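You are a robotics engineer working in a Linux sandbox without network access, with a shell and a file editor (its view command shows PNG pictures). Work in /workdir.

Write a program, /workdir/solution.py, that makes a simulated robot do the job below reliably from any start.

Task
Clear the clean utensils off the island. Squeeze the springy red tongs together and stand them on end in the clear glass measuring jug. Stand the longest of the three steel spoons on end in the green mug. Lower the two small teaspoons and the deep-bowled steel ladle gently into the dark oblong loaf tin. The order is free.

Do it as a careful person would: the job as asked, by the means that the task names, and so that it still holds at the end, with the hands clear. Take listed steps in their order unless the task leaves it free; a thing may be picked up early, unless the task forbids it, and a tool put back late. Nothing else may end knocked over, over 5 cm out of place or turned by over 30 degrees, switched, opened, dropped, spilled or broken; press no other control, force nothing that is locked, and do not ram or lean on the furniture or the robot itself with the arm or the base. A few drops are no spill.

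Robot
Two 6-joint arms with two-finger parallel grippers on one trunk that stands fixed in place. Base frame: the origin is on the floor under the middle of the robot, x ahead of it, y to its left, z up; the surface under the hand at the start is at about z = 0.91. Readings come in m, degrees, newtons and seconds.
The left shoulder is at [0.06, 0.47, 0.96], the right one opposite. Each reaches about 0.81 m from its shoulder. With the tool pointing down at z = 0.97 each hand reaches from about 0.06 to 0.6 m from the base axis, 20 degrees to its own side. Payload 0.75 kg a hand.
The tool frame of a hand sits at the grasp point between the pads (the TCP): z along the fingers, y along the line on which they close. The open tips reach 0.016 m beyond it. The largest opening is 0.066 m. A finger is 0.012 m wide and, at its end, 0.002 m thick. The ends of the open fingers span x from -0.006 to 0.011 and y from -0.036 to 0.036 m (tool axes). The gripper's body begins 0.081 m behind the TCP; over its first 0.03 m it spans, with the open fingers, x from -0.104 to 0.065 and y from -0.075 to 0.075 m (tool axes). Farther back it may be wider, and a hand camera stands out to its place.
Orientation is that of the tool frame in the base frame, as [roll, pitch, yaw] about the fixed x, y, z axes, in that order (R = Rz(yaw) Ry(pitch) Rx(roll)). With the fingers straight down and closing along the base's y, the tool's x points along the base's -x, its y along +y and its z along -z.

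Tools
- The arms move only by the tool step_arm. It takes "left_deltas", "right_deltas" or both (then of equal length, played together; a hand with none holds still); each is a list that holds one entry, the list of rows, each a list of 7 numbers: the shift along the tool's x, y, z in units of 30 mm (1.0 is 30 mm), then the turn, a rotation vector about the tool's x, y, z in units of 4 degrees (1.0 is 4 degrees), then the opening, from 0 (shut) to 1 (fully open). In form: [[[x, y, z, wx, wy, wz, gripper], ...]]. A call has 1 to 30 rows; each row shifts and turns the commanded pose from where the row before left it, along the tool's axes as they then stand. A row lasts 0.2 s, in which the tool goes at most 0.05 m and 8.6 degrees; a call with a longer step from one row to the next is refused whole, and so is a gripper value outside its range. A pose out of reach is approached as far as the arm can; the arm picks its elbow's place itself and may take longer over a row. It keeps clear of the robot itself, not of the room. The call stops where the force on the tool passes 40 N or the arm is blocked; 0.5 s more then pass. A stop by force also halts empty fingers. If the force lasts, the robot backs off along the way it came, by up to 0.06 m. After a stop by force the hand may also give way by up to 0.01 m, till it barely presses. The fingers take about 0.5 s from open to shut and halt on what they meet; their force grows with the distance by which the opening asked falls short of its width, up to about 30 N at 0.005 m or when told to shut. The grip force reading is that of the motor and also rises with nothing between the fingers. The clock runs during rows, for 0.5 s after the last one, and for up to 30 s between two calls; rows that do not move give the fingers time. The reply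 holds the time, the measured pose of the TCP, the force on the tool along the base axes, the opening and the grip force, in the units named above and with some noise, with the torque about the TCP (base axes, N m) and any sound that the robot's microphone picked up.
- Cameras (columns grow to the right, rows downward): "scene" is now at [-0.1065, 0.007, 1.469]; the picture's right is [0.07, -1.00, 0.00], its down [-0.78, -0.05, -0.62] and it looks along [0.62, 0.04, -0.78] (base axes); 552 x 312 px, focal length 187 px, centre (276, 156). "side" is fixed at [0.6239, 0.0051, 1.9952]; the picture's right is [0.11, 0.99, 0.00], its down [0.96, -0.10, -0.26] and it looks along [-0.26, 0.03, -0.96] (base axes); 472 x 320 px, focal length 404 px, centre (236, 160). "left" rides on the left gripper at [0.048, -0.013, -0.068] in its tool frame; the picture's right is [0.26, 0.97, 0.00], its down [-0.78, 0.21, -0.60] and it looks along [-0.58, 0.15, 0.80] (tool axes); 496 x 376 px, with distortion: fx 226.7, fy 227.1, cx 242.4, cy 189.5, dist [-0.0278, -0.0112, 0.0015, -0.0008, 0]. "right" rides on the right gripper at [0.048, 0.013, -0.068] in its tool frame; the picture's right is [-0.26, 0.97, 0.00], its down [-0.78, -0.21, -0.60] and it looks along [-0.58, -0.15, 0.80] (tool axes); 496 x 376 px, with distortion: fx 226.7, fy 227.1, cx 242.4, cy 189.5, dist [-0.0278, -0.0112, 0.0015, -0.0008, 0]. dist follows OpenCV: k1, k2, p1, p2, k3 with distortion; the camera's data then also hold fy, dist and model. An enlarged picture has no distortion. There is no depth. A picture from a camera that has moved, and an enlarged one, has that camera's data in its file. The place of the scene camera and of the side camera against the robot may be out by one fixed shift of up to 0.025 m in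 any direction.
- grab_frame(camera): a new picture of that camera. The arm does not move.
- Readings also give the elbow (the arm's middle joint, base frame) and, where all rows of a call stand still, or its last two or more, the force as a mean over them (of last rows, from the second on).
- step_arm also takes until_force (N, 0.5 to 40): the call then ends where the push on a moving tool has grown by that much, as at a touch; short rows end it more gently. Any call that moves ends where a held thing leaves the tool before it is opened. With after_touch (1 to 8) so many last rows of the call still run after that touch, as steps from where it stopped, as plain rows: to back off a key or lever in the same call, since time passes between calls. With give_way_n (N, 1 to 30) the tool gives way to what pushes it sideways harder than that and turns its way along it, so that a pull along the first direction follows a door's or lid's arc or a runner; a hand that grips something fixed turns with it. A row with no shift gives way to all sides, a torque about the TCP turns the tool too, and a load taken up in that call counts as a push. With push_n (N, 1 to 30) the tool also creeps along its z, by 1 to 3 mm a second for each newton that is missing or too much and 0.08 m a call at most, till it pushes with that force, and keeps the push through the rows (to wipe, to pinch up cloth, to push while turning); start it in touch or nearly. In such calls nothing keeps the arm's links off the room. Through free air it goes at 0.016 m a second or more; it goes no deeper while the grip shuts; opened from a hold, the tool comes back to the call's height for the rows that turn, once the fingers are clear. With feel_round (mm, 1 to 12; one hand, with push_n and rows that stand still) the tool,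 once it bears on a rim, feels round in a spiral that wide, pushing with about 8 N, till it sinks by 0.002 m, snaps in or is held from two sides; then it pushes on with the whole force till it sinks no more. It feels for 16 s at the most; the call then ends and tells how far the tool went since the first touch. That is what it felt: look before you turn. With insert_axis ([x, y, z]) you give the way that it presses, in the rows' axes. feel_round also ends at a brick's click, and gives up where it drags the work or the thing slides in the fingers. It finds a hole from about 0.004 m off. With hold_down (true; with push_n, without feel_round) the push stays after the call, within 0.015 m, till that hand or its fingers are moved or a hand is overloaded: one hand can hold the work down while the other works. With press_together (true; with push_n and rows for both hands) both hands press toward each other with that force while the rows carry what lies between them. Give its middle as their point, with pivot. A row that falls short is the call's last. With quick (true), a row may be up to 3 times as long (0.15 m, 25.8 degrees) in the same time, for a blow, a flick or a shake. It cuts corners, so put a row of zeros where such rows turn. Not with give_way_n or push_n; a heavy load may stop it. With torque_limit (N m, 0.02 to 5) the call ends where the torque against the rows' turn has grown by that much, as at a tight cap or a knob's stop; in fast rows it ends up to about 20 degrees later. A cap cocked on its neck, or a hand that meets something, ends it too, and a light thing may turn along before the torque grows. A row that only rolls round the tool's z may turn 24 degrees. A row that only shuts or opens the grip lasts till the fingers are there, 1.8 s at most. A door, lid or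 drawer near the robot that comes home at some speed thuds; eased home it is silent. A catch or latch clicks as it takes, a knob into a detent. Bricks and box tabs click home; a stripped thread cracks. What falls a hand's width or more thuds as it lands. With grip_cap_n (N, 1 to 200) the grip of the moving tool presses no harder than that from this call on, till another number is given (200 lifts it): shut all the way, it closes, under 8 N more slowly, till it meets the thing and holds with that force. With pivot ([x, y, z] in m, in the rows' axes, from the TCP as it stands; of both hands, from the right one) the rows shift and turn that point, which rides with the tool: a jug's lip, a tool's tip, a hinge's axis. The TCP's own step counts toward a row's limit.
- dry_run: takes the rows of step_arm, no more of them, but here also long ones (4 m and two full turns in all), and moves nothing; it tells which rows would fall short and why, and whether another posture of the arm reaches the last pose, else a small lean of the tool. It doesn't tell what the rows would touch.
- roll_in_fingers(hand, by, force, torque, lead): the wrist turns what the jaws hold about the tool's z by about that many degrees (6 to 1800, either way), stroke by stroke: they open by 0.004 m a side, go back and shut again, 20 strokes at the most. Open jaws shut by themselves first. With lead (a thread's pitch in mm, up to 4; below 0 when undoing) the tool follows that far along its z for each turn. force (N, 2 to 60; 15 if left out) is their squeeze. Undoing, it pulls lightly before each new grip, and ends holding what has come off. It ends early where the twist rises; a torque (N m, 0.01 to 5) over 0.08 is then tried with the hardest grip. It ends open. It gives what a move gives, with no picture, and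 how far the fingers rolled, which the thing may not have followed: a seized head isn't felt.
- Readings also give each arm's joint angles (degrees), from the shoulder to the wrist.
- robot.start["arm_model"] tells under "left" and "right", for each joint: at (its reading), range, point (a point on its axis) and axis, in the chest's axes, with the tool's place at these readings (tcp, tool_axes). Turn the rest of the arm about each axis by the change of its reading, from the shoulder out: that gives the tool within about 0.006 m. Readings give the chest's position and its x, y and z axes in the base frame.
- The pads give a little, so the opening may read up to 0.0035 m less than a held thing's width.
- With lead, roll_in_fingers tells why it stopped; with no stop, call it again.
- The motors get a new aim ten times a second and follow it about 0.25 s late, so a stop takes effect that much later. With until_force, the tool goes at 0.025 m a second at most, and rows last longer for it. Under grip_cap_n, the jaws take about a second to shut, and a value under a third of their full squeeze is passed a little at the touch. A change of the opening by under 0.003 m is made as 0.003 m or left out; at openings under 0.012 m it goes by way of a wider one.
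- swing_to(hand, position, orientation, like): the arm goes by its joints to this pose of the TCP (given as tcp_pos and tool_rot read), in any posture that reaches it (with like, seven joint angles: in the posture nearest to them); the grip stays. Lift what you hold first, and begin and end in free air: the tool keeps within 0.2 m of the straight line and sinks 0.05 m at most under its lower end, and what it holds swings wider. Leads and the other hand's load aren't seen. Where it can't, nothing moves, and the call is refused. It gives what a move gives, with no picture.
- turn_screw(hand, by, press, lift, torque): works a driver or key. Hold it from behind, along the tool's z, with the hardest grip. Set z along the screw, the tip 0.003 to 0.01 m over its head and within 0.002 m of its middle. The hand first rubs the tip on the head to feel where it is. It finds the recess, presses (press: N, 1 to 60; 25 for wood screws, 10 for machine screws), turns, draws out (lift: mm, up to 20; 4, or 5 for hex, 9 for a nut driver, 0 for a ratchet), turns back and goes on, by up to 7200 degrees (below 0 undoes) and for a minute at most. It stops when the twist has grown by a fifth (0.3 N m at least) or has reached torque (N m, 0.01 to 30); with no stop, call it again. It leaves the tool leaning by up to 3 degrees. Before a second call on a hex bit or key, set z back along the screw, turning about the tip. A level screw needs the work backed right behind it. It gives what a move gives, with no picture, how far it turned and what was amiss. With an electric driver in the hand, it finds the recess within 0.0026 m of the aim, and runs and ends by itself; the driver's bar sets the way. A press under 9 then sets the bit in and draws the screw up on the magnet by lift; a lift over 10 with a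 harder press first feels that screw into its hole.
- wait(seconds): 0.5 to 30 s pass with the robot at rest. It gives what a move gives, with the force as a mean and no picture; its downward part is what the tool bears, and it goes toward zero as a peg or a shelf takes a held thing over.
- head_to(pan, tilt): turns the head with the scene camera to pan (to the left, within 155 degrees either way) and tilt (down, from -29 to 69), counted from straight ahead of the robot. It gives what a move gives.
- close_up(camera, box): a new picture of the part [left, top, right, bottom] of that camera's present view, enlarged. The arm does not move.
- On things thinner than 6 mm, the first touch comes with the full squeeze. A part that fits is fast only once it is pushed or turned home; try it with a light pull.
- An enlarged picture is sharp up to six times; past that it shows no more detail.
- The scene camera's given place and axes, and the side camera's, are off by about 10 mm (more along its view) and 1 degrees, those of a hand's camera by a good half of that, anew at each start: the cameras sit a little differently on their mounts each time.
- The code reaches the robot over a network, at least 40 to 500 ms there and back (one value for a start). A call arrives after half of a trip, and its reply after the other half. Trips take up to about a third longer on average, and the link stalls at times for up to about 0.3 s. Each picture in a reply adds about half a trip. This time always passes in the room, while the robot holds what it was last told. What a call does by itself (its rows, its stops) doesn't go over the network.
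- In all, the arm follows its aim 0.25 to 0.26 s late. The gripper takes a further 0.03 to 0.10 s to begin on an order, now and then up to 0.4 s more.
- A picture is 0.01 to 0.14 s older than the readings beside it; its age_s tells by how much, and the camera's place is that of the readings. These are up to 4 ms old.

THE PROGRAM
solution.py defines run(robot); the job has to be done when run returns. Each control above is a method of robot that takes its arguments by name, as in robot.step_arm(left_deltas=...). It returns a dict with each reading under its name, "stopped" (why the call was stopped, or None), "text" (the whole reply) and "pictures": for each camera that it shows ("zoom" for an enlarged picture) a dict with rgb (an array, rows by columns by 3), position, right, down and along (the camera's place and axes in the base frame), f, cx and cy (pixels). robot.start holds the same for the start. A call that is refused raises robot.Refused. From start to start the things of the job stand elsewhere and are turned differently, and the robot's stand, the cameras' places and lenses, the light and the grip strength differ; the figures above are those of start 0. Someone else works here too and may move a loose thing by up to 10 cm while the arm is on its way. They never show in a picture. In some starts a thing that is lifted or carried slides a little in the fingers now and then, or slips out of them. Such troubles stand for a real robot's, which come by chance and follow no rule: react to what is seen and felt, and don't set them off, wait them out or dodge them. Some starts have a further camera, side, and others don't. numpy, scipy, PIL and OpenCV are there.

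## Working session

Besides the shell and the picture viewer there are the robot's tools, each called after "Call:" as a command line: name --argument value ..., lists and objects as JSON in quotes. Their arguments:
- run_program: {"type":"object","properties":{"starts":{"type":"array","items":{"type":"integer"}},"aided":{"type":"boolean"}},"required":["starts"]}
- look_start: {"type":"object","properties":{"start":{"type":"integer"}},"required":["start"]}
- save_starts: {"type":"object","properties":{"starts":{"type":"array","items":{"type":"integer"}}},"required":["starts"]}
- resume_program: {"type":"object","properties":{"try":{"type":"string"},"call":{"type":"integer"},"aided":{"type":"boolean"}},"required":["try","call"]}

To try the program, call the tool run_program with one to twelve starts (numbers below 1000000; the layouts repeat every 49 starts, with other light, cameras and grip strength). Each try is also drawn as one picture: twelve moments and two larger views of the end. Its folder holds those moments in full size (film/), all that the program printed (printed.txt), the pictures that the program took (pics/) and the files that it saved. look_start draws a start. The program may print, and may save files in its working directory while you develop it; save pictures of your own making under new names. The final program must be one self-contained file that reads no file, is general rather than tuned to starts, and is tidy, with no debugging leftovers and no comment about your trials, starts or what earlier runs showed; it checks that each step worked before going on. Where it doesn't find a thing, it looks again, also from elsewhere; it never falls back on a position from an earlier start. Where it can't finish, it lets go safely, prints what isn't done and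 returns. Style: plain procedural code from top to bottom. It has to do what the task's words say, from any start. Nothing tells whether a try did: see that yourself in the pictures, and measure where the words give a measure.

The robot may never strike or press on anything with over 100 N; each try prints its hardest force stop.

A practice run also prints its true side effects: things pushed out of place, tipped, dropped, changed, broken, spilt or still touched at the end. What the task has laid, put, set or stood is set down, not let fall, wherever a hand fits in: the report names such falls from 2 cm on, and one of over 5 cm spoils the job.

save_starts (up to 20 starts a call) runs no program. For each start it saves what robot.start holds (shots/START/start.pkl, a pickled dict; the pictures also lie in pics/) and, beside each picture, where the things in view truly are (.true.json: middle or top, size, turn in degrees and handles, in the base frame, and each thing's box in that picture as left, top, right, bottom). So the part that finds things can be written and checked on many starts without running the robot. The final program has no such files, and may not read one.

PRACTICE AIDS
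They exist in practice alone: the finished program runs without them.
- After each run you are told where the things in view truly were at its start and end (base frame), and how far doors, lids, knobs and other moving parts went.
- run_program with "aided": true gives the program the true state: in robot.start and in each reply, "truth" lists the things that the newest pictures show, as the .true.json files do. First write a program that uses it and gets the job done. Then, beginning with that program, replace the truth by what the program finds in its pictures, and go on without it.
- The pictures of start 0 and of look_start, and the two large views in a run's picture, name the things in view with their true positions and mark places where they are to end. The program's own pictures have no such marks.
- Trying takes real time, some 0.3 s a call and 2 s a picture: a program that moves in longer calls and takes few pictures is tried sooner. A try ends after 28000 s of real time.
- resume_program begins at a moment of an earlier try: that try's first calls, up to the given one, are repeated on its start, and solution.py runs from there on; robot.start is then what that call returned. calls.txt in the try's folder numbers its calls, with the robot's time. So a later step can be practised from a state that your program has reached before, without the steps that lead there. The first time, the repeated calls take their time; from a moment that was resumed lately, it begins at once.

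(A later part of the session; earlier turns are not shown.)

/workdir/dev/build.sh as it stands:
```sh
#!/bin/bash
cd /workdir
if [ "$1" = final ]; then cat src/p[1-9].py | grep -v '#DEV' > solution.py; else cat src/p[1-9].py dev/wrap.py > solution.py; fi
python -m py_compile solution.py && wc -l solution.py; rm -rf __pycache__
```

```bash
cd /workdir && cat src/p3.py src/p4.py src/p5.py
```

```text
# ---------------------------------------------------------------- calibration

def unhidden(view, thing, things):
    """The model of a thing in the map, without the points that the tin or the mug cover."""
    frame = facing(view, thing.kind, thing.pose)
    model = model_of(thing).copy()
    model[:, :3], model[:, 3:6] = carried(frame, model[:, :3]), model[:, 3:6] @ frame[:3, :3].T
    eye = place_of(view.camera)
    for other in things:
        nearer = norm(place_of(other.pose) - eye) < norm(place_of(frame) - eye) or thing.kind not in VESSELS
        if other.kind in ("tin", "mug") and other is not thing and nearer:
            hull = cv2.convexHull(pixels_of(view, outline(view, other)).astype(np.float32))
            model = model[[cv2.pointPolygonTest(hull, tuple(pixel), True) < -2
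                           for pixel in pixels_of(view, model[:, :3])]]
    return model


def register(view, things):
    """Find a hand camera's true pose from the mapped things; gives points in sight and how well they fit."""
    for spread, levels, count in (([0.012] * 3 + [0.06] * 3, [6, 6, 3, 3, 3, 1, 1], 2000),
                                  ([0.003] * 3 + [0.008] * 3, [1, 1, 1, 0, 0, 0, 0, 0, 0, 0, 0, 0], 400)):
        model, camera = np.vstack([unhidden(view, thing, things) for thing in things]), view.camera

        def rate(rows, radius):
            return match(view, model, camera @ inv(pose(*rows.T)) @ inv(camera), radius)[0]

        view.camera = camera @ pose(*search(rate, np.zeros(6), spread, levels, count)[0])
    points = np.array([row[:3] for row in model[model[:, 7] > 0][::9]
                       if match(view, np.r_[row[:7], 1][None], np.eye(4))[1]]).reshape(-1, 3)
    score, in_sight = match(view, model, np.eye(4), 0, 0)
    return points, score / max(in_sight, 2)


def calibrate(arm):
    """Fit the arm's joint offsets, its place in the map and its camera's seat to what it saw."""
    usual = np.array([0.05] * 6 + [0.015] * 3 + [0.012] * 3 + [0.005] * 3 + [0.008] * 3)
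    sighted = np.array([joints for joints, _, _ in arm.sightings])

    def adopt(values):
        values = values * usual
        arm.offsets, arm.seat = values[:6], pose(*values[12:])
        arm.base = pose(0.4, 0, TABLE) @ pose(*values[6:12]) @ pose(-0.4, 0, -TABLE)

    def misses(values):
        adopt(values)
        errors = [values]
        for camera, (_, points, rays) in zip(tool_pose(arm, sighted) @ arm.mount @ arm.seat, arm.sightings):
            local = carried(inv(camera), points)
            errors.append((local[:, :2] / local[:, 2:] - rays).ravel() / 0.012)
        return np.concatenate(errors)

    adopt(least_squares(misses, np.zeros(18), loss="soft_l1", f_scale=1.5).x)


# ---------------------------------------------------------------- moving

FULLY_OPEN, EMPTY = 0.066, 0.0006
FIRM, GENTLE = 200, 7
FINGER_LENGTH = 0.016


def read(world, reply):
    for name, arm in world.arms.items():
        arm.joints = radians(np.delete(reply[name + "_joint angles"], 2)) * JOINT_SIGNS[name] + JOINT_ZEROS
        arm.width, arm.upward_force = reply[name + "_width"], reply[name + "_wrist_force"][2]


def send(world, arm, shifts, turns, openings):
    """Play rows on one arm; gives why it stopped, if it did."""
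    rows = np.c_[shifts / 0.03, degrees(turns) / 4, np.broadcast_to(openings, len(shifts)) / FULLY_OPEN]
    for first in range(0, len(rows), 30):
        reply = world.robot.step_arm(grip_cap_n=arm.squeeze, **{arm.name + "_deltas": [rows[first:first + 30].tolist()]})
        read(world, reply)
        if reply["stopped"]:
            arm.aim = arm.joints
            return reply["stopped"]
    return None


def drag(joints, directions):
    """How far sag and friction leave each joint from its aim after moving in these directions."""
    load = np.sin(joints[..., 1:2])
    sag = np.array([0, 0.86, 0.25, 0, 0, 0]) + np.array([0, 1.2, 0.12, 0, 0, 0]) * load
    friction = np.array([0.22, 0.95, 0.5, 0.37, 0.27, 0.27]) + np.array([0, 0.45, -0.1, 0, 0, 0]) * load
    return radians(sag - friction * directions)


def row_sizes(poses):
    """The steps between poses as shares of the longest row allowed."""
    shifts, turns = step_between(poses[:-1], poses[1:])
    return np.maximum(norm(shifts, axis=1) / 0.048, norm(turns, axis=1) / radians(8.3))


def follow(world, arm, path, pace):
    """Run through these joint readings with an eased start and end; gives why it stopped, if it did."""
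    knots = np.vstack([arm.joints, path])
    fine = np.linspace(0, len(knots) - 1, 20 * len(knots))
    effort = np.r_[0, np.cumsum(row_sizes(chain(arm, between(knots, fine))[2]) + 1e-9)]
    count = int(effort[-1] / pace) + 3
    speeds = np.minimum(3, 1 + np.minimum(np.arange(count), np.arange(count)[::-1]))
    stations = between(knots, np.interp(np.cumsum(speeds) / speeds.sum() * effort[-1], effort, fine))
    aims = [arm.aim]
    for before, station in zip(np.vstack([arm.joints, stations]), stations):
        arm.directions = np.where(abs(station - before) > radians(0.02), np.sign(station - before), arm.directions)
        aim = station - drag(station, arm.directions)
        parts = int(row_sizes(chain(arm, np.array([aims[-1], aim]))[2])[0]) + 1
        aims += list(np.linspace(aims[-1], aim, parts + 1)[1:])
    poses = chain(arm, np.array(aims))[2]
    stopped = send(world, arm, *step_between(poses[:-1], poses[1:]), arm.opening)
    if not stopped:
        arm.aim = arm.joints - drag(arm.joints, arm.directions)
    return stopped


def straight(arm, target):
    """Joint readings along the straight line from where the tool is to the target."""
    start = tool_pose(arm)
    shift, turn = step_between(start, target)
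    shares = np.linspace(0, 1, 9)[1:, None]
    steps = pose(*(shares * shift).T)
    steps[:, :3, :3] = Rotation.from_rotvec(shares * turn).as_matrix()
    return within_range(np.unwrap(np.vstack([arm.joints, joints_for(arm, start @ steps)]), axis=0)[1:])


def move(world, arm, path, pace=0.9):
    """Follow a path to its end. On a nearly straight arm mere friction reads as a force stop."""
    knots = np.vstack([arm.joints, path])
    places = np.linspace(0, len(knots) - 1, 20 * len(knots))
    for _ in range(3):
        passed = places[norm(between(knots, places) - arm.joints, axis=1).argmin()]
        stopped = follow(world, arm, knots[min(int(passed) + 1, len(knots) - 1):], pace)
        if not stopped:
            return
        if "force" not in stopped or arm.joints[2] > radians(42):
            break
    raise Trouble(f"the {arm.name} arm was {stopped}")


def move_straight(world, arm, target, pace=0.5):
    move(world, arm, straight(arm, target), pace)


def rise(world, arm, height):
    move_straight(world, arm, lifted(tool_pose(arm), height), 0.4)


def lower(world, arm, height):
    """Ease the TCP down to a height in short steps; gives what is left where something bears first.
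    A flat handle is held gently meanwhile, so that it can't snap over between the fingers."""
    touch, behind, widest = np.clip(arm.upward_force, 6, 20) + 5, 0, arm.width
    if arm.load and arm.load.kind in STEEL:
        arm.squeeze = GENTLE
    for _ in range(16):
        start, widest = tool_pose(arm), max(widest, arm.width)
        step = min(start[2, 3] - height, 0.005) + 0.0007
        if step < 0.0017 or (arm.load and arm.width < widest - 0.0008):
            break
        if follow(world, arm, straight(arm, lifted(start, -step)), 0.1):
            break
        lag = step - (start[2, 3] - tool_pose(arm)[2, 3])
        behind = behind + lag if lag > 0.0015 else 0
        note("lower", round(step, 4), round(step - lag, 4), arm.upward_force, arm.width)  #DEV
        if behind > 0.007 or arm.upward_force > touch + (0 if behind else 4):
            relief = tool_pose(arm)[2:3, :3] * np.clip(behind - 0.001, 0.001, 0.005)
            send(world, arm, relief, np.zeros((1, 3)), arm.opening)
            note("relieved", round(behind, 4), arm.upward_force)  #DEV
            break
    return tool_pose(arm)[2, 3] - height


def set_opening(world, arm, opening, steps=1):
    arm.opening, still = opening, np.zeros((steps, 3))
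    for _ in range(3):
        if not send(world, arm, still, still, np.linspace(np.clip(arm.width, 0, FULLY_OPEN), opening, steps + 1)[1:]):
            return


# ---------------------------------------------------------------- planning

TONGS_SHUT = tongs_model(0.006)
PADS = pose(0.0025, 0, 0.008)
LIFT = 0.11
SIDESTEPS = np.vstack([np.zeros((1, 3)), arc(0.025, 0.025, 0, 12), arc(0.05, 0.05, 0, 12)])
FLOOR = {"tin": 0.002, "mug": 0.007, "jug": 0.007}
RIM = {"tin": 0.07, "mug": 0.095, "jug": 0.119}
VESSEL_FOR = {"teaspoon": "tin", "ladle": "tin", "spoon": "mug", "tongs": "jug"}
END = {"teaspoon": 0.07, "ladle": 0.1, "spoon": 0.0945, "tongs": 0.138}
# A hold: the best place along the thing, how far from there is still good, the opening before the
# grip and after it, the most that the shut fingers may read, and the arm of the tongs that is
# taken alone (0 for the whole thing).
HOLDS = {"teaspoon": SimpleNamespace(along=-0.008, leeway=0.012, opening=0.032, release=0.018, width=0.012, leg=0),
         "ladle": SimpleNamespace(along=-0.012, leeway=0.025, opening=0.038, release=0.024, width=0.021, leg=0),
         "spoon": SimpleNamespace(along=-0.025, leeway=0.01, opening=0.034, release=0.04, width=0.015, leg=0),
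         "tongs": SimpleNamespace(along=-0.02, leeway=0.015, opening=0.06, release=0.066, width=0.024, leg=0)}
LEG_HOLDS = [SimpleNamespace(along=0.005, leeway=0.018, opening=0.026, release=0.022, width=0.014, leg=leg)
             for leg in (-1, 1)]


def held_model(arm):
    return TONGS_SHUT if arm.load.kind == "tongs" and not arm.hold.leg else model_of(arm.load)


def finger_balls(opening):
    """Balls (x, y, z, radius) that fill the two wedge-shaped fingers, in the tool's axes."""
    balls = []
    for back in (0.004, 0.015, 0.028, 0.042, 0.056, 0.07):
        radius = min(0.0015 + 0.22 * back, 0.015)
        balls += [[0.0025 + edge * (0.007 + 0.243 * back - radius), side * (opening / 2 + radius),
                   FINGER_LENGTH - back, radius] for side in (-1, 1) for edge in (-1, 1)]
    return np.array(balls)


def body_balls(arm):
    rail = [[x, y, -0.096, 0.016] for x in (-0.015, 0.015) for y in (-0.06, -0.03, 0, 0.03, 0.06)]
    return np.array(rail + [[0.054, -0.014 * SIDE[arm.name], -0.08, 0.018], [-0.055, 0, -0.112, 0.024],
                            [-0.09, 0, -0.118, 0.026], [0, 0, -0.14, 0.045], [0, 0, -HAND, 0.04]])


def hand_balls(arm, swing=0.0):
    """Balls that fill the hand and its load, with room for the load to swing by this angle."""
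    balls = np.vstack([finger_balls(arm.opening), body_balls(arm)])
    if arm.load:
        points = carried(arm.grip, body_points(held_model(arm))[::2])
        balls = np.vstack([balls, np.c_[points, 0.003 + swing * norm(points, axis=1)]])
    return balls


def obstacles(world, ignored=None):
    """Points on everything that is mapped."""
    clouds = [np.zeros((1, 3))]
    for thing in world.things:
        if thing is ignored or (thing.placed and VESSEL_FOR[thing.kind] == "tin"):
            continue
        if thing.kind == "tin":
            points = [edge for z in np.linspace(0.01, 0.07, 7)
                      for edge in oblong(0.107 + 0.16 * z, 0.047 + 0.16 * z, z, 25)] + oblong(0.125, 0.065, 0.07, 25)
        elif thing.kind in ROUND:
            foot, top = (0.037, 0.038) if thing.kind == "mug" else (0.039, 0.054)
            points = [arc(*[foot + (top - foot) * share] * 2, RIM[thing.kind] * share, 36)
                      for share in np.linspace(0, 1, 10)] + [HANDLES[thing.kind]] + [SPOUT] * (thing.kind == "jug")
        else:
            points = [body_points(model_of(thing))]
        clouds.append(carried(thing.pose, np.vstack(points)))
    return cKDTree(np.vstack(clouds))


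def gaps(arm, joints, cloud, balls):
    """For balls on the tool and along the forearm: the gap to the obstacles, and their undersides."""
    _, wrist, tool = (arm.base @ frame for frame in chain(arm, joints + arm.offsets))
    centres = np.concatenate([carried(tool, balls[..., :3]), carried(wrist, line(0, 0, [-0.07, -0.14]))], -2)
    radii = np.r_[balls.reshape(-1, *balls.shape[-2:])[0, :, 3], 0.04, 0.04]
    distances = np.minimum(cloud.query(centres, distance_upper_bound=0.08)[0], 0.08)
    return distances - radii, centres - line(0, 0, radii)


def posture_cost(arm, tools, cloud, openings, margin, lean_costs):
    """Joint readings for stacks of tool poses (one stack a stage), and what speaks against them."""
    joints = joints_for(arm, tools)
    reached = tool_pose(arm, joints)
    body = body_balls(arm)
    gap, undersides = gaps(arm, joints, cloud, np.array([[np.vstack([finger_balls(width), body])] for width in openings]))
    lean = np.arccos(np.clip((reached[..., :3, 2] * tools[..., :3, 2]).sum(-1), -1, 1))
    cost = 3 * degrees(over(joints, JOINT_HIGH) + over(JOINT_LOW, joints)).sum(-1)
    cost += 3000 * norm(place_of(reached) - place_of(tools), axis=-1)
    cost += degrees(lean) * np.array(lean_costs)[:, None]
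    cost += 3 * (over(margin, gap.min(-1)) / 0.01) ** 2 + 20 * over(margin / 2.5, gap.min(-1)) / 0.01
    cost += (over(TABLE + 0.07, undersides[..., -len(body) - 2:, 2].min(-1)) / 0.015) ** 2
    return joints, cost.sum(0) + 0.2 * degrees(over(abs(np.diff(joints, axis=0)), 0.7)).sum((0, -1))


def grasp_pose(handle, hold, flip, rows):
    """Fingertips on the table astride the handle; rows hold the place along it and three tilts."""
    along, tilt, side, skew = np.moveaxis(rows, -1, 0)
    height = hold.opening / 2 * abs(np.sin(side)) + 0.007 * abs(np.sin(tilt)) + 0.008 * np.cos(tilt)
    return handle @ pose(along, 0, height, side, tilt, skew) @ pose(roll=pi, yaw=flip * pi) @ inv(PADS)


def look_poses(handle, grasp, flip):
    """Where the hand camera sees the whole item, and where it takes its last look."""
    ahead = handle[:3, 0] * (-0.04 if flip else 0.05)
    return pose(*(ahead + [0, 0, 0.12])) @ grasp, lifted(grasp, 0.045)


def in_hand(tool, handle):
    """The handle's pose in the tool's axes once the fingers have centred and aligned it."""
    seen = inv(tool) @ handle
    axis = seen[..., :3, 0]
    return (pose(seen[..., 0, 3], 0, seen[..., 2, 3], pitch=np.arctan2(-axis[..., 2], axis[..., 0]))
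            @ pose(roll=pi * (np.cross(axis, seen[..., :3, 2])[..., 1] > 0)))


def pick_cost(arm, handle, hold, flip, rows, cloud):
    grasp = grasp_pose(handle, hold, flip, rows)
    stages = np.array([*look_poses(handle, grasp, flip), grasp, lifted(grasp, LIFT)])
    joints, cost = posture_cost(arm, stages, cloud, [FULLY_OPEN, hold.opening + 0.006, hold.opening, hold.width],
                                0.018, [0, 0, 1, 0])
    cost += (((rows - [hold.along, 0, 0, 0]) / [hold.leeway, radians(16), 0.0045 / hold.opening, radians(4)]) ** 2).sum(-1)
    return joints[-1], cost + 5 * over(abs(rows[:, 0] - hold.along) / hold.leeway, 1.5)


def item_stages(vessel, kind, rows):
    """The item's poses above the vessel, half way in and at rest."""
    if vessel.kind == "tin":
        along, aside, tilt, side, turn = np.moveaxis(rows, -1, 0)
        rest = vessel.pose @ pose(along, aside, FLOOR["tin"], side, tilt) @ pose(yaw=turn)
        return np.array([lifted(rest, 0.095), lifted(rest, 0.045), rest])
    heading, lean, side = np.moveaxis(rows, -1, 0)
    upright = pose(roll=side) @ pose(roll=pi, pitch=pi / 2 + lean) @ pose(-END[kind], 0, -0.013)
    axis = pose(*place_of(vessel.pose), yaw=heading)
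    back, rim = -0.014 if kind == "spoon" else -0.004, RIM[vessel.kind]
    return np.array([axis @ pose(x, 0, z) @ upright
                     for x, z in ((-0.008, rim + 0.025), (-0.008, rim / 2), (back, FLOOR[vessel.kind]))])


def place_choices(world, arm, vessel, kind):
    """The ways to put an item in: for each the best figures and how far from them is still good."""
    if vessel.kind != "tin":
        heading = np.arctan2(*(place_of(vessel.pose) - shoulder(arm))[1::-1])
        return [(np.array([heading, radians(22 if kind == "spoon" else 15), 0]), radians([35, 4, 2.5]))]
    if kind == "ladle":
        return [(np.array([0, 0, 0, 0, turn]), np.r_[0.002, 0.004, radians([2.5, 7, 2])]) for turn in (0, pi)]
    taken = [(inv(vessel.pose) @ thing.pose)[1, 3] for thing in world.things
             if thing.placed and thing.kind == "teaspoon"]
    sides = [-np.sign(taken[0]) or 1] if taken else [-1, 1]
    return [(np.array([0, 0.02 * side, 0, 0, turn]), np.r_[0.014, 0.007, radians([5, 9, 5])])
            for turn in (0, pi) for side in sides]


def place_cost(arm, vessel, kind, grip, choice, rows, cloud):
    tools, hold = item_stages(vessel, kind, rows) @ inv(grip), HOLDS[kind]
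    cost = (((rows - choice[0]) / choice[1]) ** 2).sum(-1)
    if vessel.kind == "tin":
        joints, posture = posture_cost(arm, tools, cloud, [hold.release] * 3, 0.014, [0, 0.05, 2])
        return joints[0], cost + posture + 3000 * over(abs(rows[:, 0]) + END[kind], 0.1)
    tools = np.concatenate([tools, tools[-1:] @ pose(z=-0.07)])
    joints, posture = posture_cost(arm, tools, cloud, [hold.width] * 2 + [hold.release] * 2, 0.018, [2, 2, 2, 0])
    return joints[0], cost + posture + 0.1 * degrees(over(radians(24), joints[..., 4].min(0)))


def arms_reaching(world, *frames):
    return [arm for arm in world.arms.values() if all(norm(place_of(frame) - shoulder(arm)) < 0.82 for frame in frames)]


def plan_job(world, item, vessel):
    """Choose the arm and the grip that suit both picking the item up and putting it in."""
    cloud, hold, plans = obstacles(world, item), HOLDS[item.kind], []
    hold = altered(hold, along=hold.along + hold.leeway * (0, 0, -0.5, 0.5)[world.failures.count(item.kind) % 4])
    handle = handle_of(item, hold.leg)
    for arm, flip in product(arms_reaching(world, item.pose, vessel.pose), (0, 1)):
        for choice in place_choices(world, arm, vessel, item.kind):
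            def rate(rows, _):
                start, picking = pick_cost(arm, handle, hold, flip, rows[:, :4], cloud)
                grip = in_hand(grasp_pose(handle, hold, flip, rows[:, :4]), handle) @ inv(handle) @ item.pose
                end, placing = place_cost(arm, vessel, item.kind, grip, choice, rows[:, 4:], cloud)
                return -(picking + placing + 0.3 * abs(end - start).max(-1) + 0.1 * abs(start - arm.joints).max(-1))

            spread = np.r_[hold.leeway, radians([20, 8, 5]), choice[1]]
            best, score = search(rate, np.r_[hold.along, 0, 0, 0, choice[0]], spread, range(14), 60)
            plans.append(SimpleNamespace(arm=arm, hold=hold, flip=flip, grasp=best[:4], cost=-score,
                                         picking=pick_cost(arm, handle, hold, flip, best[None, :4], cloud)[1][0]))
    return min(plans, key=lambda plan: plan.cost, default=SimpleNamespace(cost=np.inf, picking=np.inf))


def plan_placing(world, arm, vessel):
    """The best figures for putting the item in as it is now held, and what speaks against them."""
    cloud, kind, plans = obstacles(world, arm.load), arm.load.kind, []
    for choice in place_choices(world, arm, vessel, kind):
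        def rate(rows, _):
            joints, cost = place_cost(arm, vessel, kind, arm.grip, choice, rows, cloud)
            return -(cost + 0.5 * abs(joints - arm.joints).max(-1))

        plans.append(search(rate, choice[0], choice[1], range(14), 80))
    figures, score = max(plans, key=lambda plan: plan[1])
    return figures, -score


def free_spot(world, item, vessel):
    """The nearest bare place for an item where the arm that reaches its vessel has room to grip it."""
    x, y, yaw = np.mgrid[-0.2:0.21:0.01, -0.2:0.21:0.01, -0.8:0.81:0.2].reshape(3, -1)
    frames = pose(x, y) @ item.pose @ pose(yaw=yaw)
    cloud, points = obstacles(world, item), body_points(model_of(item))[::3]
    body, middle = carried(frames, points), place_of(frames @ pose(HOLDS[item.kind].along))
    home = min((shoulder(arm) for arm in world.arms.values()), key=lambda home: norm(home - place_of(vessel.pose)))
    front = min(thing.pose[0, 3] for thing in world.things if thing.kind in VESSELS)
    cost = np.hypot(x, y) + 0.04 * abs(yaw) + 10 * over(0.025, cloud.query(body, distance_upper_bound=0.03)[0].min(-1))
    cost += 5 * over(0.095, cloud.query(middle + [0, 0, 0.08], distance_upper_bound=0.1)[0])
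    cost += 3 * over(abs(norm(middle - home, axis=1) - 0.45), 0.16) + 10 * over(front, body[..., 0].min(-1))
    area = part(np.vstack([points * [1.1, 1, 0] + [0, side, 0] for side in (-0.025, 0, 0.025)]), BUSY, 1)
    clutter, in_sight = np.sum([match(without_things(view, world.things), area, frames, 1, 0) for view in world.views], 0)
    return frames[np.argmin(cost + 2 * clutter / (in_sight + 0.1))]


def plan_shift(world, item, spot):
    """Choose arm and grip for moving an item to a spot on the table; tongs may go by one of their arms."""
    cloud, plans = obstacles(world, item), []
    holds = LEG_HOLDS if item.kind == "tongs" else [altered(HOLDS[item.kind], leeway=0.025)]
    for arm, hold, flip in product(arms_reaching(world, item.pose, spot), holds, (0, 1)):
        def rate(rows, _):
            start, first = pick_cost(arm, handle_of(item, hold.leg), hold, flip, rows, cloud)
            end, second = pick_cost(arm, handle_of(altered(item, pose=spot), hold.leg), hold, flip, rows, cloud)
            return -(first + 0.5 * second + 0.3 * abs(end - start).max(-1) + 0.1 * abs(start - arm.joints).max(-1))

        best, score = search(rate, [hold.along, 0, 0, 0], np.r_[hold.leeway, radians([20, 8, 5])], range(12), 50)
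        plans.append(SimpleNamespace(arm=arm, hold=hold, flip=flip, grasp=best, cost=-score))
    return min(plans, key=lambda plan: plan.cost, default=SimpleNamespace(cost=np.inf))


def sidestep(world, arm, item, balls, tool, way):
    """How far aside a way up from this tool pose (a list of shifts) must run to clear rims and handles."""
    places = np.linspace(0, len(way), 10 * len(way))
    shifts = np.array([between(np.vstack([[0, 0, 0], step + way]), places) for step in SIDESTEPS])
    joints = within_range(joints_for(arm, pose(*np.moveaxis(shifts, -1, 0)) @ tool))
    gap = gaps(arm, joints, obstacles(world, item), balls)[0]
    lack = over(np.minimum(gap[:, :1], 0.018), gap).max((1, 2))
    best = np.argmin(lack + 0.25 * norm(SIDESTEPS, axis=1))
    note("sidestep", np.round(SIDESTEPS[best], 3), round(lack[0], 4), round(lack[best], 4), round(gap[0].min(), 4), round(gap[best].min(), 4))  #DEV
    return SIDESTEPS[best]


def travel(world, arm, goal):
    """Cross to these joint readings on the lowest way that clears everything."""
    cloud, balls = obstacles(world, arm.load), hand_balls(arm, 0.2)
    mapped = np.array([place_of(thing.pose) for thing in world.things] + [[0.4, 0, 0]])
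    ends = np.array([arm.joints, within_range(goal)])
    tools, ways = tool_pose(arm, ends), []
    x, y, _ = (shoulder(arm) - place_of(tools)).T
    for height, inward in product(np.arange(0, 0.21, 0.02), (0, 0.15)):
        raised = joints_for(arm, pose(inward * x, inward * y, height) @ tools)
        raised = within_range(np.unwrap([ends, raised], axis=0)[1])
        knots = np.array([ends[0], 0.9 * raised[0] + 0.1 * raised[1], 0.1 * raised[0] + 0.9 * raised[1], ends[1]])
        gap, under = gaps(arm, between(knots, np.r_[0:1:5j, 1:2:25j, 2:3:5j]), cloud, balls)
        unmapped = (under[..., 0] > mapped[:, 0].max() + 0.08) | (abs(under[..., 1]) > abs(mapped[:, 1]).max() + 0.1)
        room = np.minimum(gap, under[..., 2] - TABLE - np.where(unmapped, 0.13, 0.06)).min(-1)
        wanted = np.minimum(0.03, np.interp(np.arange(35), [0, 5, 29, 34], [room[0], 0.03, 0.03, room[-1]]))
        ways.append((100 * over(wanted, room).max() + 3 * (height + inward), knots))
    move(world, arm, min(ways, key=lambda way: way[0])[1][1:], 0.75 if arm.load else 0.95)
```

```bash
cd /workdir && cat src/p6.py; cat dev/wrap.py
```

```text
# ---------------------------------------------------------------- looking

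COUNTS = {"tin": 1, "mug": 1, "tongs": 1, "jug": 1, "ladle": 1, "spoon": 1, "teaspoon": 2}
SURE = {"tin": 0.6, "mug": 0.5, "tongs": 0.33, "jug": 0.42, "ladle": 0.48, "spoon": 0.53, "teaspoon": 0.46}
# Postures of the right arm from which its camera surveys the table; the first angle counts from
# the direction of the things. The left arm mirrors them.
SURVEY_POSTURES = radians([[0, 6, 64, 0, 106, -20], [33, 13, 64, -41, 86, -80], [-32, 24, 52, 50, 81, 115],
                           [-8, -10, 99, 38, 29, 119], [0, 15, 67, 0, 38, 160]])


def hand_camera(arm):
    return tool_pose(arm) @ arm.mount @ arm.seat


def without_fingers(view, arm):
    return without(view, *[carried(tool_pose(arm), [
        [0.0025 + edge * (0.012 + 0.25 * back), side * (arm.width / 2 + out), 0.021 - back]
        for back in (0, 0.08) for edge in (-1, 1) for out in (-0.004, 0.008 + 0.3 * back)]) for side in (-1, 1)])


def without_arm(view, arm):
    elbow, wrist, tool = (arm.base @ frame for frame in chain(arm, arm.joints + arm.offsets))
    links = np.array([shoulder(arm), place_of(elbow), place_of(wrist), place_of(tool @ pose(z=-0.14))])
    balls = np.vstack([finger_balls(arm.width), body_balls(arm)])
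    centres = np.vstack([carried(tool, balls[:, :3]), between(links, np.linspace(0, 3, 40))])
    radii, seen = np.r_[balls[:, 3] * 1.25 + 0.005, np.full(40, 0.045)], view.seen.copy()
    for pixel, radius, depth in zip(pixels_of(view, centres), radii, carried(inv(view.camera), centres)[:, 2]):
        if depth > 0.1:
            cv2.circle(seen, pixel.astype(int).tolist(), int(view.focal * radius / depth), 0, -1)
    return altered(view, seen=seen)


def take_view(world, arm=None, box=None):
    """A picture from the head or from an arm's camera, whole or enlarged, with the robot left out."""
    name, camera = (arm.name, hand_camera(arm)) if arm else ("scene", world.head)
    if box:
        view = make_view(world.robot.close_up(camera=name, box=box)["pictures"]["zoom"], camera)
    else:
        view = make_view(world.robot.grab_frame(camera=name)["pictures"][name], camera)
    for each in world.arms.values():
        view = without_fingers(view, each) if each is arm else without_arm(view, each)
    return altered(view, arm=arm, box=box, credit=0.0)


def close_view(world, point, half_width, arm=None):
    """An enlarged picture round a point."""
    lens = world.robot.start["pictures"][arm.name if arm else "scene"]
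    size = np.array(lens["rgb"].shape[1::-1])
    local = carried(inv(hand_camera(arm) if arm else world.head), [point])[0]
    half = np.clip(half_width * lens["f"] / max(local[2], 0.05) / size[0], 1 / 12, 0.49) * size
    middle = np.clip([lens["cx"], lens["cy"]] + lens["f"] * local[:2] / max(local[2], 0.05), half, size - half)
    return take_view(world, arm, [int(round(value)) for value in np.r_[middle - half, middle + half]])


def retaken(world, views):
    return [take_view(world, view.arm, view.box) for view in views]


def of_kind(world, *kinds):
    return [thing for thing in world.things if thing.kind in kinds]


def missing(world):
    return [kind for kind, count in COUNTS.items() for _ in range(count - len(of_kind(world, kind)))]


def forget(world, thing):
    world.things = [other for other in world.things if other is not thing]
    world.last_seen.append(place_of(thing.pose))


def collides(world, thing):
    """Whether a thing lying here would reach into the mug or the jug."""
    body = carried(thing.pose, body_points(model_of(thing)))[:, :2]
    return any(norm(body - vessel.pose[:2, 3], axis=1).min() < 0.028 for vessel in of_kind(world, *ROUND))


def find(world, kind, views):
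    """Search these views for one more thing of a kind; the likely places get a closer look."""
    undisturbed = not world.last_seen
    guesses = [(guess.score + view.credit, guess, view) for view in views
               for guess in candidates(without_things(view, world.things), kind, 4, undisturbed)
               if guess.score > 0.6 * SURE[kind] and not collides(world, guess)]
    fits = []
    for promise, guess, view in sorted(guesses, key=lambda entry: -entry[0]):
        if len(fits) == 3 or any(fit.score > promise + 0.06 for fit in fits):
            break
        if any(norm(place_of(guess.pose - fit.pose)) < 0.015 and guess.pose[:3, 0] @ fit.pose[:3, 0] > 0.9 for fit in fits):
            continue
        close = close_view(world, place_of(guess.pose) + [0, 0, RIM.get(kind, 0.02) / 2], 0.23, view.arm)
        close = without_things(close, world.things)
        fits.append(identify(close, guess, undisturbed))
        fits[-1].score += view.credit - 0.2 * wrong_size(close, fits[-1])
        if kind in ROUND:
            turn_to_handle(close, fits[-1])
    best = max(fits, key=lambda fit: fit.score, default=None)
    note("find", kind, views[0].arm and views[0].arm.name, sorted([round(g[0], 2) for g in guesses])[::-1][:4], [round(f.score, 2) for f in fits], best and (np.round(place_of(best.pose), 3), best.roll))  #DEV
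    if best and best.score > SURE[kind]:
        world.things.append(best)


def level_head(world):
    """Take the first overviews, and the head camera's true height from the size at which it sees the tin."""
    world.first_views = [close_view(world, [0.5, y, TABLE], 0.47) for y in (-0.2, 0.2)]
    guesses = [guess for view in world.first_views for guess in candidates(view, "tin", 2)]
    if guesses:
        guess = max(guesses, key=lambda guess: guess.score)
        view = close_view(world, place_of(guess.pose) + [0, 0, 0.05], 0.23)
        fit = max((fit_lying(view, guess, 0.006, 0.025) for _ in range(4)), key=lambda fit: fit.score)
        note("level", round(fit.score, 2), round(fit.pose[2, 3] - TABLE, 4))  #DEV
        if fit.score > 0.8 * SURE["tin"]:
            world.head = lifted(world.head, TABLE - fit.pose[2, 3])


def is_there(view, thing):
    """Whether the thing is at its mapped place, as far as this view can tell."""
    fit = fit_lying(view, thing, 0.003, least=0.4, keep_roll=True)
    in_sight = match(view, model_of(thing), facing(view, thing.kind, thing.pose))[1]
    shift = norm(place_of(handle_of(fit) - handle_of(thing)))
    note("there", thing.kind, round(fit.score, 2), round(in_sight, 2), round(shift, 4))  #DEV
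    return in_sight < 0.4 or (fit.score > 0.75 * SURE[thing.kind] and shift < 0.01)


def survey(world):
    """Bring the map up to date. What was moved or dropped shows as new, which counts in its favour."""
    world.views = retaken(world, world.first_views)
    filled = [VESSEL_FOR[thing.kind] for thing in of_kind(world, "spoon", "tongs") if thing.placed]
    for thing in [thing for thing in world.things if not thing.placed and thing.kind not in filled]:
        covers = [other for other in world.things if other is not thing and thing.kind not in VESSELS
                  and (other.placed or other.kind in ("tin", "mug"))]
        view = max(world.views, key=lambda view: match(view, model_of(thing), facing(view, thing.kind, thing.pose))[1])
        if not is_there(without_things(view, covers), thing):
            forget(world, thing)
    changes = [altered(only_new(view, first), credit=0.1) for view, first in zip(world.views, world.first_views)]
    for kind in missing(world):
        find(world, kind, world.views + changes)


def take_sighting(world, arm):
    view = take_view(world, arm)
    points, quality = register(view, [thing for thing in world.things if not thing.placed])
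    note("sighting", arm.name, round(quality, 2), len(points), np.round(place_of(view.camera) - place_of(hand_camera(arm)), 4))  #DEV
    if quality > 0.29 and len(points) >= 10:
        local = carried(inv(view.camera), points)
        arm.sightings.append((arm.joints, points, local[:, :2] / local[:, 2:]))
        calibrate(arm)
        for jug in of_kind(world, "jug"):
            turn_to_handle(view, jug)


def calibrate_arm(world, arm):
    middle = np.mean([place_of(thing.pose) for thing in world.things] + [[0.45, 0.2 * SIDE[arm.name], 0]], 0)
    bearing, mirror = np.arctan2(*(middle - shoulder(arm))[1::-1]), -SIDE[arm.name]
    for posture in SURVEY_POSTURES * [mirror, 1, 1, mirror, 1, mirror] + [bearing, 0, 0, 0, 0, 0]:
        move(world, arm, [posture], 0.95)
        take_sighting(world, arm)
    stand_by(world, arm)
    take_sighting(world, arm)


def hover_over(world, arm, point):
    """Hold the hand camera high over a point, or as near to that as the arm comes."""
    way = np.asarray(point)[:2] - shoulder(arm)[:2]
    bearing, distance = np.arctan2(way[1], way[0]), np.clip(norm(way) - 0.08, 0.25, 0.48)
    tool = pose(*shoulder(arm)[:2], yaw=bearing) @ pose(distance, 0, TABLE + 0.22, roll=pi, yaw=pi)
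    arm.opening = FULLY_OPEN
    travel(world, arm, np.clip(joints_for(arm, tool @ pose(pitch=radians(15))), JOINT_LOW, JOINT_HIGH))


def look_around(world):
    """Search with the hand cameras for what the head camera can't find, first where things were last seen."""
    for x, y, *_ in world.last_seen[:-3:-1] + [(0.5, -0.3), (0.5, 0.3), (0.45, -0.05), (0.45, 0.05), (0.3, -0.15), (0.3, 0.15)]:
        if missing(world):
            arm, other = (world.arms[name] for name in sorted(SIDE, key=lambda name: -SIDE[name] * y))
            stand_by(world, other)
            hover_over(world, arm, [x, y])
            view = take_view(world, arm)
            for kind in missing(world):
                find(world, kind, [view])


def stand_by(world, arm, watched=(0.5, 0.0, TABLE)):
    """Wait at the side, out of the head camera's view, with the hand camera on a point."""
    spot = np.array([0.3, 0.44 * SIDE[arm.name], 1.23])
    x, y, z = watched - spot
    tool = pose(*spot, pitch=pi / 2 + np.arctan2(-z, np.hypot(x, y)) + radians(30), yaw=np.arctan2(y, x))
    tool = tool @ pose(roll=radians(10) * SIDE[arm.name])
    goal = np.clip(joints_for(arm, tool), JOINT_LOW, JOINT_HIGH)
    arm.opening = FULLY_OPEN
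    if abs(goal - arm.joints).max() > radians(7):
        travel(world, arm, goal)




import pickle, copy, traceback, time
LOG = []; NOTES = []
def note(*a):
    NOTES.append("%d " % len([l for l in LOG if l[0] != 'keep']) + " ".join(str(x).replace("np.float64", "").replace("np.float32", "") for x in a))
def slim(x):
    if isinstance(x, SimpleNamespace): return SimpleNamespace(**{k: slim(v) for k, v in vars(x).items() if k not in ("cues", "widened")})
    if isinstance(x, list): return [slim(v) for v in x]
    return copy.deepcopy(x)
def keep(tag, **kw):
    LOG.append(("keep", tag, {k: slim(v) for k, v in kw.items()}))
class Proxy:
    def __init__(s, r): s.r = r; s.start = r.start; s.Refused = r.Refused; LOG.append(("start", {}, r.start))
    def __getattr__(s, n):
        def f(**kw):
            o = getattr(s.r, n)(**kw); LOG.append((n, kw, o))
            if o.get("stopped") and "as much as was asked" not in o["stopped"]: note("STOP", o["stopped"])
            return o
        return f
real_run = run
def run(robot):
    np.set_printoptions(suppress=True, precision=4, linewidth=200)
    try: real_run(Proxy(robot))
    except Exception: print(traceback.format_exc()[-200:]); note(traceback.format_exc())
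    finally:
        note("cpu", time.process_time())
        open("notes.txt", "w").write("\n".join(NOTES) + "\n"); pickle.dump(LOG, open("log.pkl", "wb"))
```

```bash
cd /workdir && cat src/p7.py
```

```text
# ---------------------------------------------------------------- picking and placing

def look_again(world, arm, item, near):
    others = [thing for thing in world.things if thing is not item and thing.kind != "jug"]
    view, spread = without_things(take_view(world, arm), others), 0.004 if near else 0.01
    fit = fit_lying(view, item, spread, least=0.3, keep_roll=near)
    shift = norm(place_of(handle_of(fit) - handle_of(item)))
    note("look", spread, item.kind, round(fit.score, 2), fit.roll, np.round(place_of(fit.pose - item.pose), 4))  #DEV
    keep("look", views=[view], kind=item.kind, pose=fit.pose, roll=fit.roll, guess=item.pose, guess_roll=item.roll, score=fit.score, spread=spread)  #DEV
    if fit.score < 0.45 or shift > 2.5 * spread:
        forget(world, item)
        raise Trouble(f"the {item.kind} is not where it was")
    item.pose, item.roll = fit.pose, fit.roll


def check_grip(arm, item, hold):
    if not (0.008 if item.kind == "tongs" and not hold.leg else EMPTY) < arm.width < hold.width:
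        raise Trouble(f"the fingers aren't holding the {item.kind}")


def rolls_in_hand(arm, item):
    """A flat handle is held by its edges or, if the fingers are nearly shut, by its faces."""
    if item.kind in STEEL and arm.width < 0.3 * HOLDS[item.kind].width:
        return SIDEWAYS
    return [pi if item.roll == pi else 0]


def pick(world, plan, item):
    """Home in on the item with the hand camera, feel for the table and shut the fingers on the handle."""
    arm, hold = plan.arm, plan.hold

    def grasp():
        return grasp_pose(handle_of(item, hold.leg), hold, plan.flip, plan.grasp)

    far, near = look_poses(item.pose, grasp(), plan.flip)
    balls = np.vstack([hand_balls(arm), finger_balls(hold.opening)])
    travel(world, arm, joints_for(arm, pose(*sidestep(world, arm, item, balls, near, [place_of(far - near)])) @ far))
    look_again(world, arm, item, near=False)
    arm.opening = hold.opening + 0.006
    move_straight(world, arm, look_poses(item.pose, grasp(), plan.flip)[1])
    look_again(world, arm, item, near=True)
    arm.opening = hold.opening
    for height in (0.03, 0.013):
        move_straight(world, arm, lifted(grasp(), height), 0.2)
        note("down", np.round(place_of(tool_pose(arm)) - place_of(lifted(grasp(), height)), 4))  #DEV
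        if norm(place_of(tool_pose(arm) - lifted(grasp(), height))) > 0.013:
            raise Trouble(f"something is in the fingers' way to the {item.kind}")
    tips = carried(tool_pose(arm), line([-0.0045, 0.0095] * 2, np.repeat([-0.5, 0.5], 2) * arm.opening, FINGER_LENGTH))
    floor = TABLE + (0.005 if item.kind == "tongs" else -0.001)
    left = lower(world, arm, tool_pose(arm)[2, 3] - tips[:, 2].min() + floor)
    tool = tool_pose(arm)
    note("touch", round(left, 4), np.round(place_of(tool) - place_of(grasp()), 4))  #DEV
    if left > 0.009:
        raise Trouble(f"the fingers didn't get down beside the {item.kind}")
    arm.squeeze = FIRM
    set_opening(world, arm, 0)
    note("shut", arm.width, np.round(place_of(tool_pose(arm)) - place_of(tool), 4))  #DEV
    check_grip(arm, item, hold)
    handle = in_hand(tool, handle_of(item, hold.leg))
    item.roll = min(rolls_in_hand(arm, item), key=lambda roll: abs(roll - item.roll))
    arm.load, arm.hold, arm.picked_at = item, hold, tool
    arm.grip = handle @ inv(handle_line(item.kind, item.roll, hold.leg))
    keep("grip", arm=arm.name, kind=item.kind, grip=arm.grip, tool=tool)  #DEV


def lift(world, arm, height):
    """Raise the load off the table, first drawing it out from under a rim or a handle if need be."""
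    tool = tool_pose(arm)
    aside = pose(*sidestep(world, arm, arm.load, hand_balls(arm), tool, line(0, 0, [0.012, height])))
    if place_of(aside).any():
        move_straight(world, arm, lifted(aside @ tool, 0.012), 0.2)
    move_straight(world, arm, lifted(aside @ tool, height), 0.4)
    check_grip(arm, arm.load, arm.hold)


def measure_grip(arm, views, earlier):
    """See from outside how the load has slid, swung or rolled in the fingers; gives how far it has moved."""
    item, tool, grip = arm.load, tool_pose(arm), arm.grip
    check_grip(arm, item, arm.hold)
    changes = [only_new(view, before) for view, before in zip(views, earlier)]
    handle, fits = grip @ handle_line(item.kind, item.roll), []
    starts = [(slide, 0, 0, swing, 0) for slide in (-0.02, 0, 0.025, 0.05) for swing in np.linspace(-1.2, 1.2, 9)]
    for roll in rolls_in_hand(arm, item):
        model = TONGS_SHUT if item.kind == "tongs" else MODELS[item.kind][roll]
        model = model[(model[:, 7] > 0) | (abs(model[:, 1]) < 0.012)]

        def grips(rows):
            slide, aside, out, swing, skew = np.moveaxis(rows, -1, 0)
            slip = PADS @ pose(0, aside, out, pitch=swing) @ pose(yaw=skew) @ inv(PADS)
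            return slip @ handle @ pose(slide) @ inv(handle_line(item.kind, roll))

        def rate(rows, radius):
            doubt = abs(rows) @ [2.5, 0, 0, 0.15, 0.7] + 2200 * (rows[:, 1:3] ** 2).sum(-1)
            return sum(match(view, model, tool @ grips(rows), radius)[0] for view in changes) - doubt

        best, score = search(rate, starts, [0.015, 0.003, 0.003, 0.3, 0.05], [6] * 5 + [3] * 7, 900)
        note("held", item.kind, roll, arm.width, round(score, 2), round(rate(np.zeros((1, 5)), 3)[0], 2), np.round(best * [1000, 1000, 1000, 57.3, 57.3]))  #DEV
        fits.append((score, grips(best), roll))
        if roll == item.roll:
            fits.append((rate(np.zeros((1, 5)), 3)[0] + 0.05, grip, roll))
    _, arm.grip, item.roll = max(fits, key=lambda fit: fit[0])
    keep("held", views=views, before=earlier, kind=item.kind, roll=item.roll, tool=tool, grip=grip, fit=arm.grip, score=score)  #DEV
    return norm(carried(arm.grip - grip, body_points(held_model(arm))), axis=1).max()


def let_go(world, arm, opening):
    arm.load = None
    set_opening(world, arm, opening, 4)


def lay_down(world, arm, rest):
    """Put what the hand holds on the table, with the tool at this pose."""
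    if norm(place_of(rest - tool_pose(arm))[:2]) > 0.02:
        travel(world, arm, joints_for(arm, lifted(rest, 0.05)))
    move_straight(world, arm, lifted(rest, 0.014), 0.25)
    lower(world, arm, rest[2, 3] + 0.001)
    let_go(world, arm, arm.hold.release)
    rise(world, arm, LIFT)


def shift(world, item, vessel):
    """Move an item that is hemmed in or too far away to where it can be gripped well."""
    spot = free_spot(world, item, vessel)
    plan = plan_shift(world, item, spot)
    note("shift", item.kind, np.round(place_of(item.pose), 3), np.round(place_of(spot), 3), round(plan.cost, 1), plan.cost < 1e9 and (plan.arm.name, plan.flip, plan.hold.leg, np.round(plan.grasp, 3)))  #DEV
    if plan.cost > 80:
        raise Trouble(f"neither hand can get at the {item.kind}")
    pick(world, plan, item)
    lift(world, plan.arm, 0.03)
    lay_down(world, plan.arm, spot @ inv(plan.arm.grip))
    item.pose = spot


def bring_over(world, arm, vessel, earlier):
    """Hold the load just above the vessel, however it lies in the fingers; gives the figures for putting it in."""
    for _ in range(4):
        figures, cost = plan_placing(world, arm, vessel)
        note("placing", round(cost, 1), np.round(figures, 3))  #DEV
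        if cost > 150:
            break
        travel(world, arm, joints_for(arm, item_stages(vessel, arm.load.kind, figures)[0] @ inv(arm.grip)))
        views = retaken(world, earlier)
        moved = measure_grip(arm, views, earlier)
        if not any(is_there(view, vessel) for view in views):
            forget(world, vessel)
            raise Trouble(f"the {vessel.kind} is not where it was")
        if moved < 0.015:
            return figures
    raise Trouble(f"the {arm.load.kind} lies badly in the fingers")


def put_in(world, arm, vessel, figures):
    """Lower the load until it bears, let go and draw the fingers back."""
    item = arm.load
    above, halfway, rest = item_stages(vessel, item.kind, figures) @ inv(arm.grip)
    for tool in (above, halfway, lifted(rest, 0.016)):
        if not attempt(world, move_straight, arm, tool, 0.22) or tool_pose(arm)[2, 3] > tool[2, 3] + 0.01:
            break
        note("in", np.round(place_of(tool_pose(arm) - tool), 4), arm.upward_force, arm.width)  #DEV
    if arm.width > EMPTY and lower(world, arm, rest[2, 3] - 0.006) > 0.032:
        arm.squeeze = FIRM
        move_straight(world, arm, above, 0.3)
        raise Trouble(f"the {item.kind} doesn't go down into the {vessel.kind}")
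    note("set down", round(tool_pose(arm)[2, 3] - rest[2, 3] + 0.006, 4), np.round(place_of(tool_pose(arm)) - place_of(rest), 4), arm.width)  #DEV
    item.pose, item.placed = tool_pose(arm) @ arm.grip, True
    let_go(world, arm, arm.hold.release)
    if vessel.kind == "tin":
        rise(world, arm, above[2, 3] + 0.015 - tool_pose(arm)[2, 3])
    else:
        move_straight(world, arm, tool_pose(arm) @ pose(z=-0.07), 0.3)


def check_inside(world, item, vessel, figures, views):
    """Find the item where it has come to rest in the vessel."""
    model, starts, spread = model_of(item), figures, [0.012, 0.012, 0.04, 0.3, 0.12]
    if vessel.kind in ROUND:
        model = model[model[:, 0] < END[item.kind] - RIM[vessel.kind] - 0.01]
        starts, spread = line(np.arange(0, 2 * pi, 0.5), radians(22), 0), [0.5, 0.1, 0.1]

    def rate(rows, radius):
        poses = item_stages(vessel, item.kind, rows)[2]
        return np.mean([match(view, model, poses, radius, 0)[0] for view in views], 0) / over(model[:, 7], 0).sum()

    best, score = search(rate, starts, spread, [6, 6, 6, 3, 3, 3, 3], 900)
    item.pose = item_stages(vessel, item.kind, best)[2]
    note("inside", item.kind, round(score, 2), np.round(best - figures, 3))  #DEV
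    keep("inside", views=views, kind=item.kind, roll=item.roll, vessel=vessel, pose=item.pose, figures=figures, score=score)  #DEV
    if score < 0.15:
        forget(world, item)
        raise Trouble(f"the {item.kind} isn't to be seen in the {vessel.kind}")


def put_away(world, item, vessel):
    plan = plan_job(world, item, vessel)
    note("plan", item.kind, round(plan.cost, 1), round(plan.picking, 1), plan.cost < 1e9 and (plan.arm.name, plan.flip, round(plan.grasp[0], 3), np.round(degrees(plan.grasp[1:]))))  #DEV
    if plan.picking > (11, 25, 60)[min(world.shifts.count(item.kind), 2)]:
        world.shifts.append(item.kind)
        shift(world, item, vessel)
        return
    if plan.cost > 150:
        raise Trouble(f"neither arm can take the {item.kind} to the {vessel.kind}")
    arm, helper = sorted(world.arms.values(), key=lambda arm: arm is not plan.arm)
    spots = place_of(item.pose) + [0, 0, LIFT], place_of(vessel.pose) + [0, 0, RIM[vessel.kind] + 0.03]
    stand_by(world, helper, np.mean(spots, 0))
    over_item, over_vessel = ([close_view(world, spot, 0.27), close_view(world, spot, 0.2, helper)] for spot in spots)
    pick(world, plan, item)
    lift(world, arm, LIFT)
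    measure_grip(arm, retaken(world, over_item), over_item)
    figures = bring_over(world, arm, vessel, over_vessel)
    put_in(world, arm, vessel, figures)
    if vessel.kind == "tin":
        set_opening(world, arm, FULLY_OPEN)
        check_inside(world, item, vessel, figures, [take_view(world, arm)])
    else:
        stand_by(world, arm)
        check_inside(world, item, vessel, figures, list(map(only_new, retaken(world, over_vessel), over_vessel)))


def clear_hand(world, arm):
    """Put back what the hand still holds and take the arm out of the way."""
    if arm.load and arm.width > EMPTY:
        arm.squeeze = FIRM
        rise(world, arm, over(TABLE + 0.12, tool_pose(arm)[2, 3]))
        lay_down(world, arm, arm.picked_at)
    elif arm.load:
        arm.load.pose = tool_pose(arm)
        forget(world, arm.load)
        arm.load = None
    if arm.opening < 0.01:
        set_opening(world, arm, arm.width + 0.014)
    if tool_pose(arm)[2, 3] < TABLE + 0.1:
        rise(world, arm, TABLE + 0.13 - tool_pose(arm)[2, 3])
    stand_by(world, arm)


def attempt(world, step, *arguments):
    """Carry out a step; tells whether it went through, and says why if it didn't."""
    try:
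        step(world, *arguments)
    except (Trouble, world.robot.Refused) as trouble:
        note("TROUBLE", trouble)  #DEV
        print(f"Setback: {trouble}.")
        return False
    return True


def clear_hands(world):
    for arm in sorted(world.arms.values(), key=lambda arm: arm.load is None):
        for _ in range(3):
            if attempt(world, clear_hand, arm):
                break


def set_up(robot):
    world = SimpleNamespace(robot=robot, things=[], arms={}, shifts=[], failures=[], last_seen=[])
    for name in SIDE:
        tool = pose(*robot.start[name + "_tcp_pos"], *radians(robot.start[name + "_tool_rot"]))
        world.arms[name] = SimpleNamespace(
            name=name, base=np.eye(4), offsets=np.zeros(6), seat=np.eye(4), sightings=[], load=None, squeeze=FIRM,
            mount=inv(tool) @ given_camera(robot.start["pictures"][name]), opening=FULLY_OPEN, directions=np.zeros(6))
    read(world, robot.start)
    for arm in world.arms.values():
        arm.aim = arm.joints
    clear_hands(world)
    robot.head_to(pan=0, tilt=45)
    world.head = given_camera(robot.grab_frame(camera="scene")["pictures"]["scene"])
    return world


def next_item(world):
    """The utensil to do next: those for the tin first, and one that gave trouble after the others."""
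    waiting = [thing for kind, vessel in VESSEL_FOR.items() for thing in of_kind(world, kind)
               if not thing.placed and of_kind(world, vessel) and world.failures.count(kind) < 5 * COUNTS[kind]]
    return min(waiting, key=lambda thing: world.failures.count(thing.kind) // (2 * COUNTS[thing.kind]), default=None)


def run(robot):
    world = set_up(robot)
    level_head(world)
    survey(world)
    keep("map", things=world.things, head=world.head)  #DEV
    for arm in world.arms.values():
        for _ in range(2):
            if len(arm.sightings) < 4:
                attempt(world, calibrate_arm, arm)
                clear_hands(world)
        note("arm", np.round(degrees(arm.offsets), 1), np.round(place_of(arm.seat), 4))  #DEV
        keep("arm", arm=arm)  #DEV
    searches = 0
    for _ in range(40):
        item = next_item(world)
        if item:
            if not attempt(world, put_away, item, of_kind(world, VESSEL_FOR[item.kind])[0]):
                world.failures.append(item.kind)
        elif missing(world) and searches < 3:
            searches += 1
            attempt(world, look_around)
        else:
            break
        clear_hands(world)
        if item:
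            survey(world)
    for kind, vessel in VESSEL_FOR.items():
        if sum(thing.placed for thing in of_kind(world, kind)) < COUNTS[kind]:
            print(f"Not done: a {kind} is not in the {vessel}.")
```

```bash
cd /workdir && sed -i 's/print(f"Not done: a {kind} is not in the {vessel}.")/print(f"Not done: the {kind} has not been put in the {vessel}.")/' src/p7.py && dev/build.sh && cat dev/sm.sh && free -m && ls runs | tail -30
```

```text
1463 solution.py
#!/bin/bash
for d in "$@"; do echo "== $d"; grep -E 'TROUBLE|STOP|shift|Error|find.*(left|right)' $d/notes.txt | cut -c1-170; awk '$2=="inside"{printf "%s %s; ",$3,$4} $2=="set"{printf "left %s w%s; ",$4,$NF} END{print ""}' $d/notes.txt; done
               total        used        free      shared  buff/cache   available
Mem:            3984         364        2110          13        1730        3620
Swap:              0           0           0
008_start15
008_start16
008_start2
008_start20
008_start25
008_start27
008_start33
008_start41
008_start43
009_start0
009_start16
009_start33
010_start0
010_start15
010_start2
010_start20
010_start41
010_start43
011_start53
011_start54
011_start57
011_start58
011_start59
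011_start60
011_start61
011_start63
011_start66
011_start67
011_start70
011_start73
```

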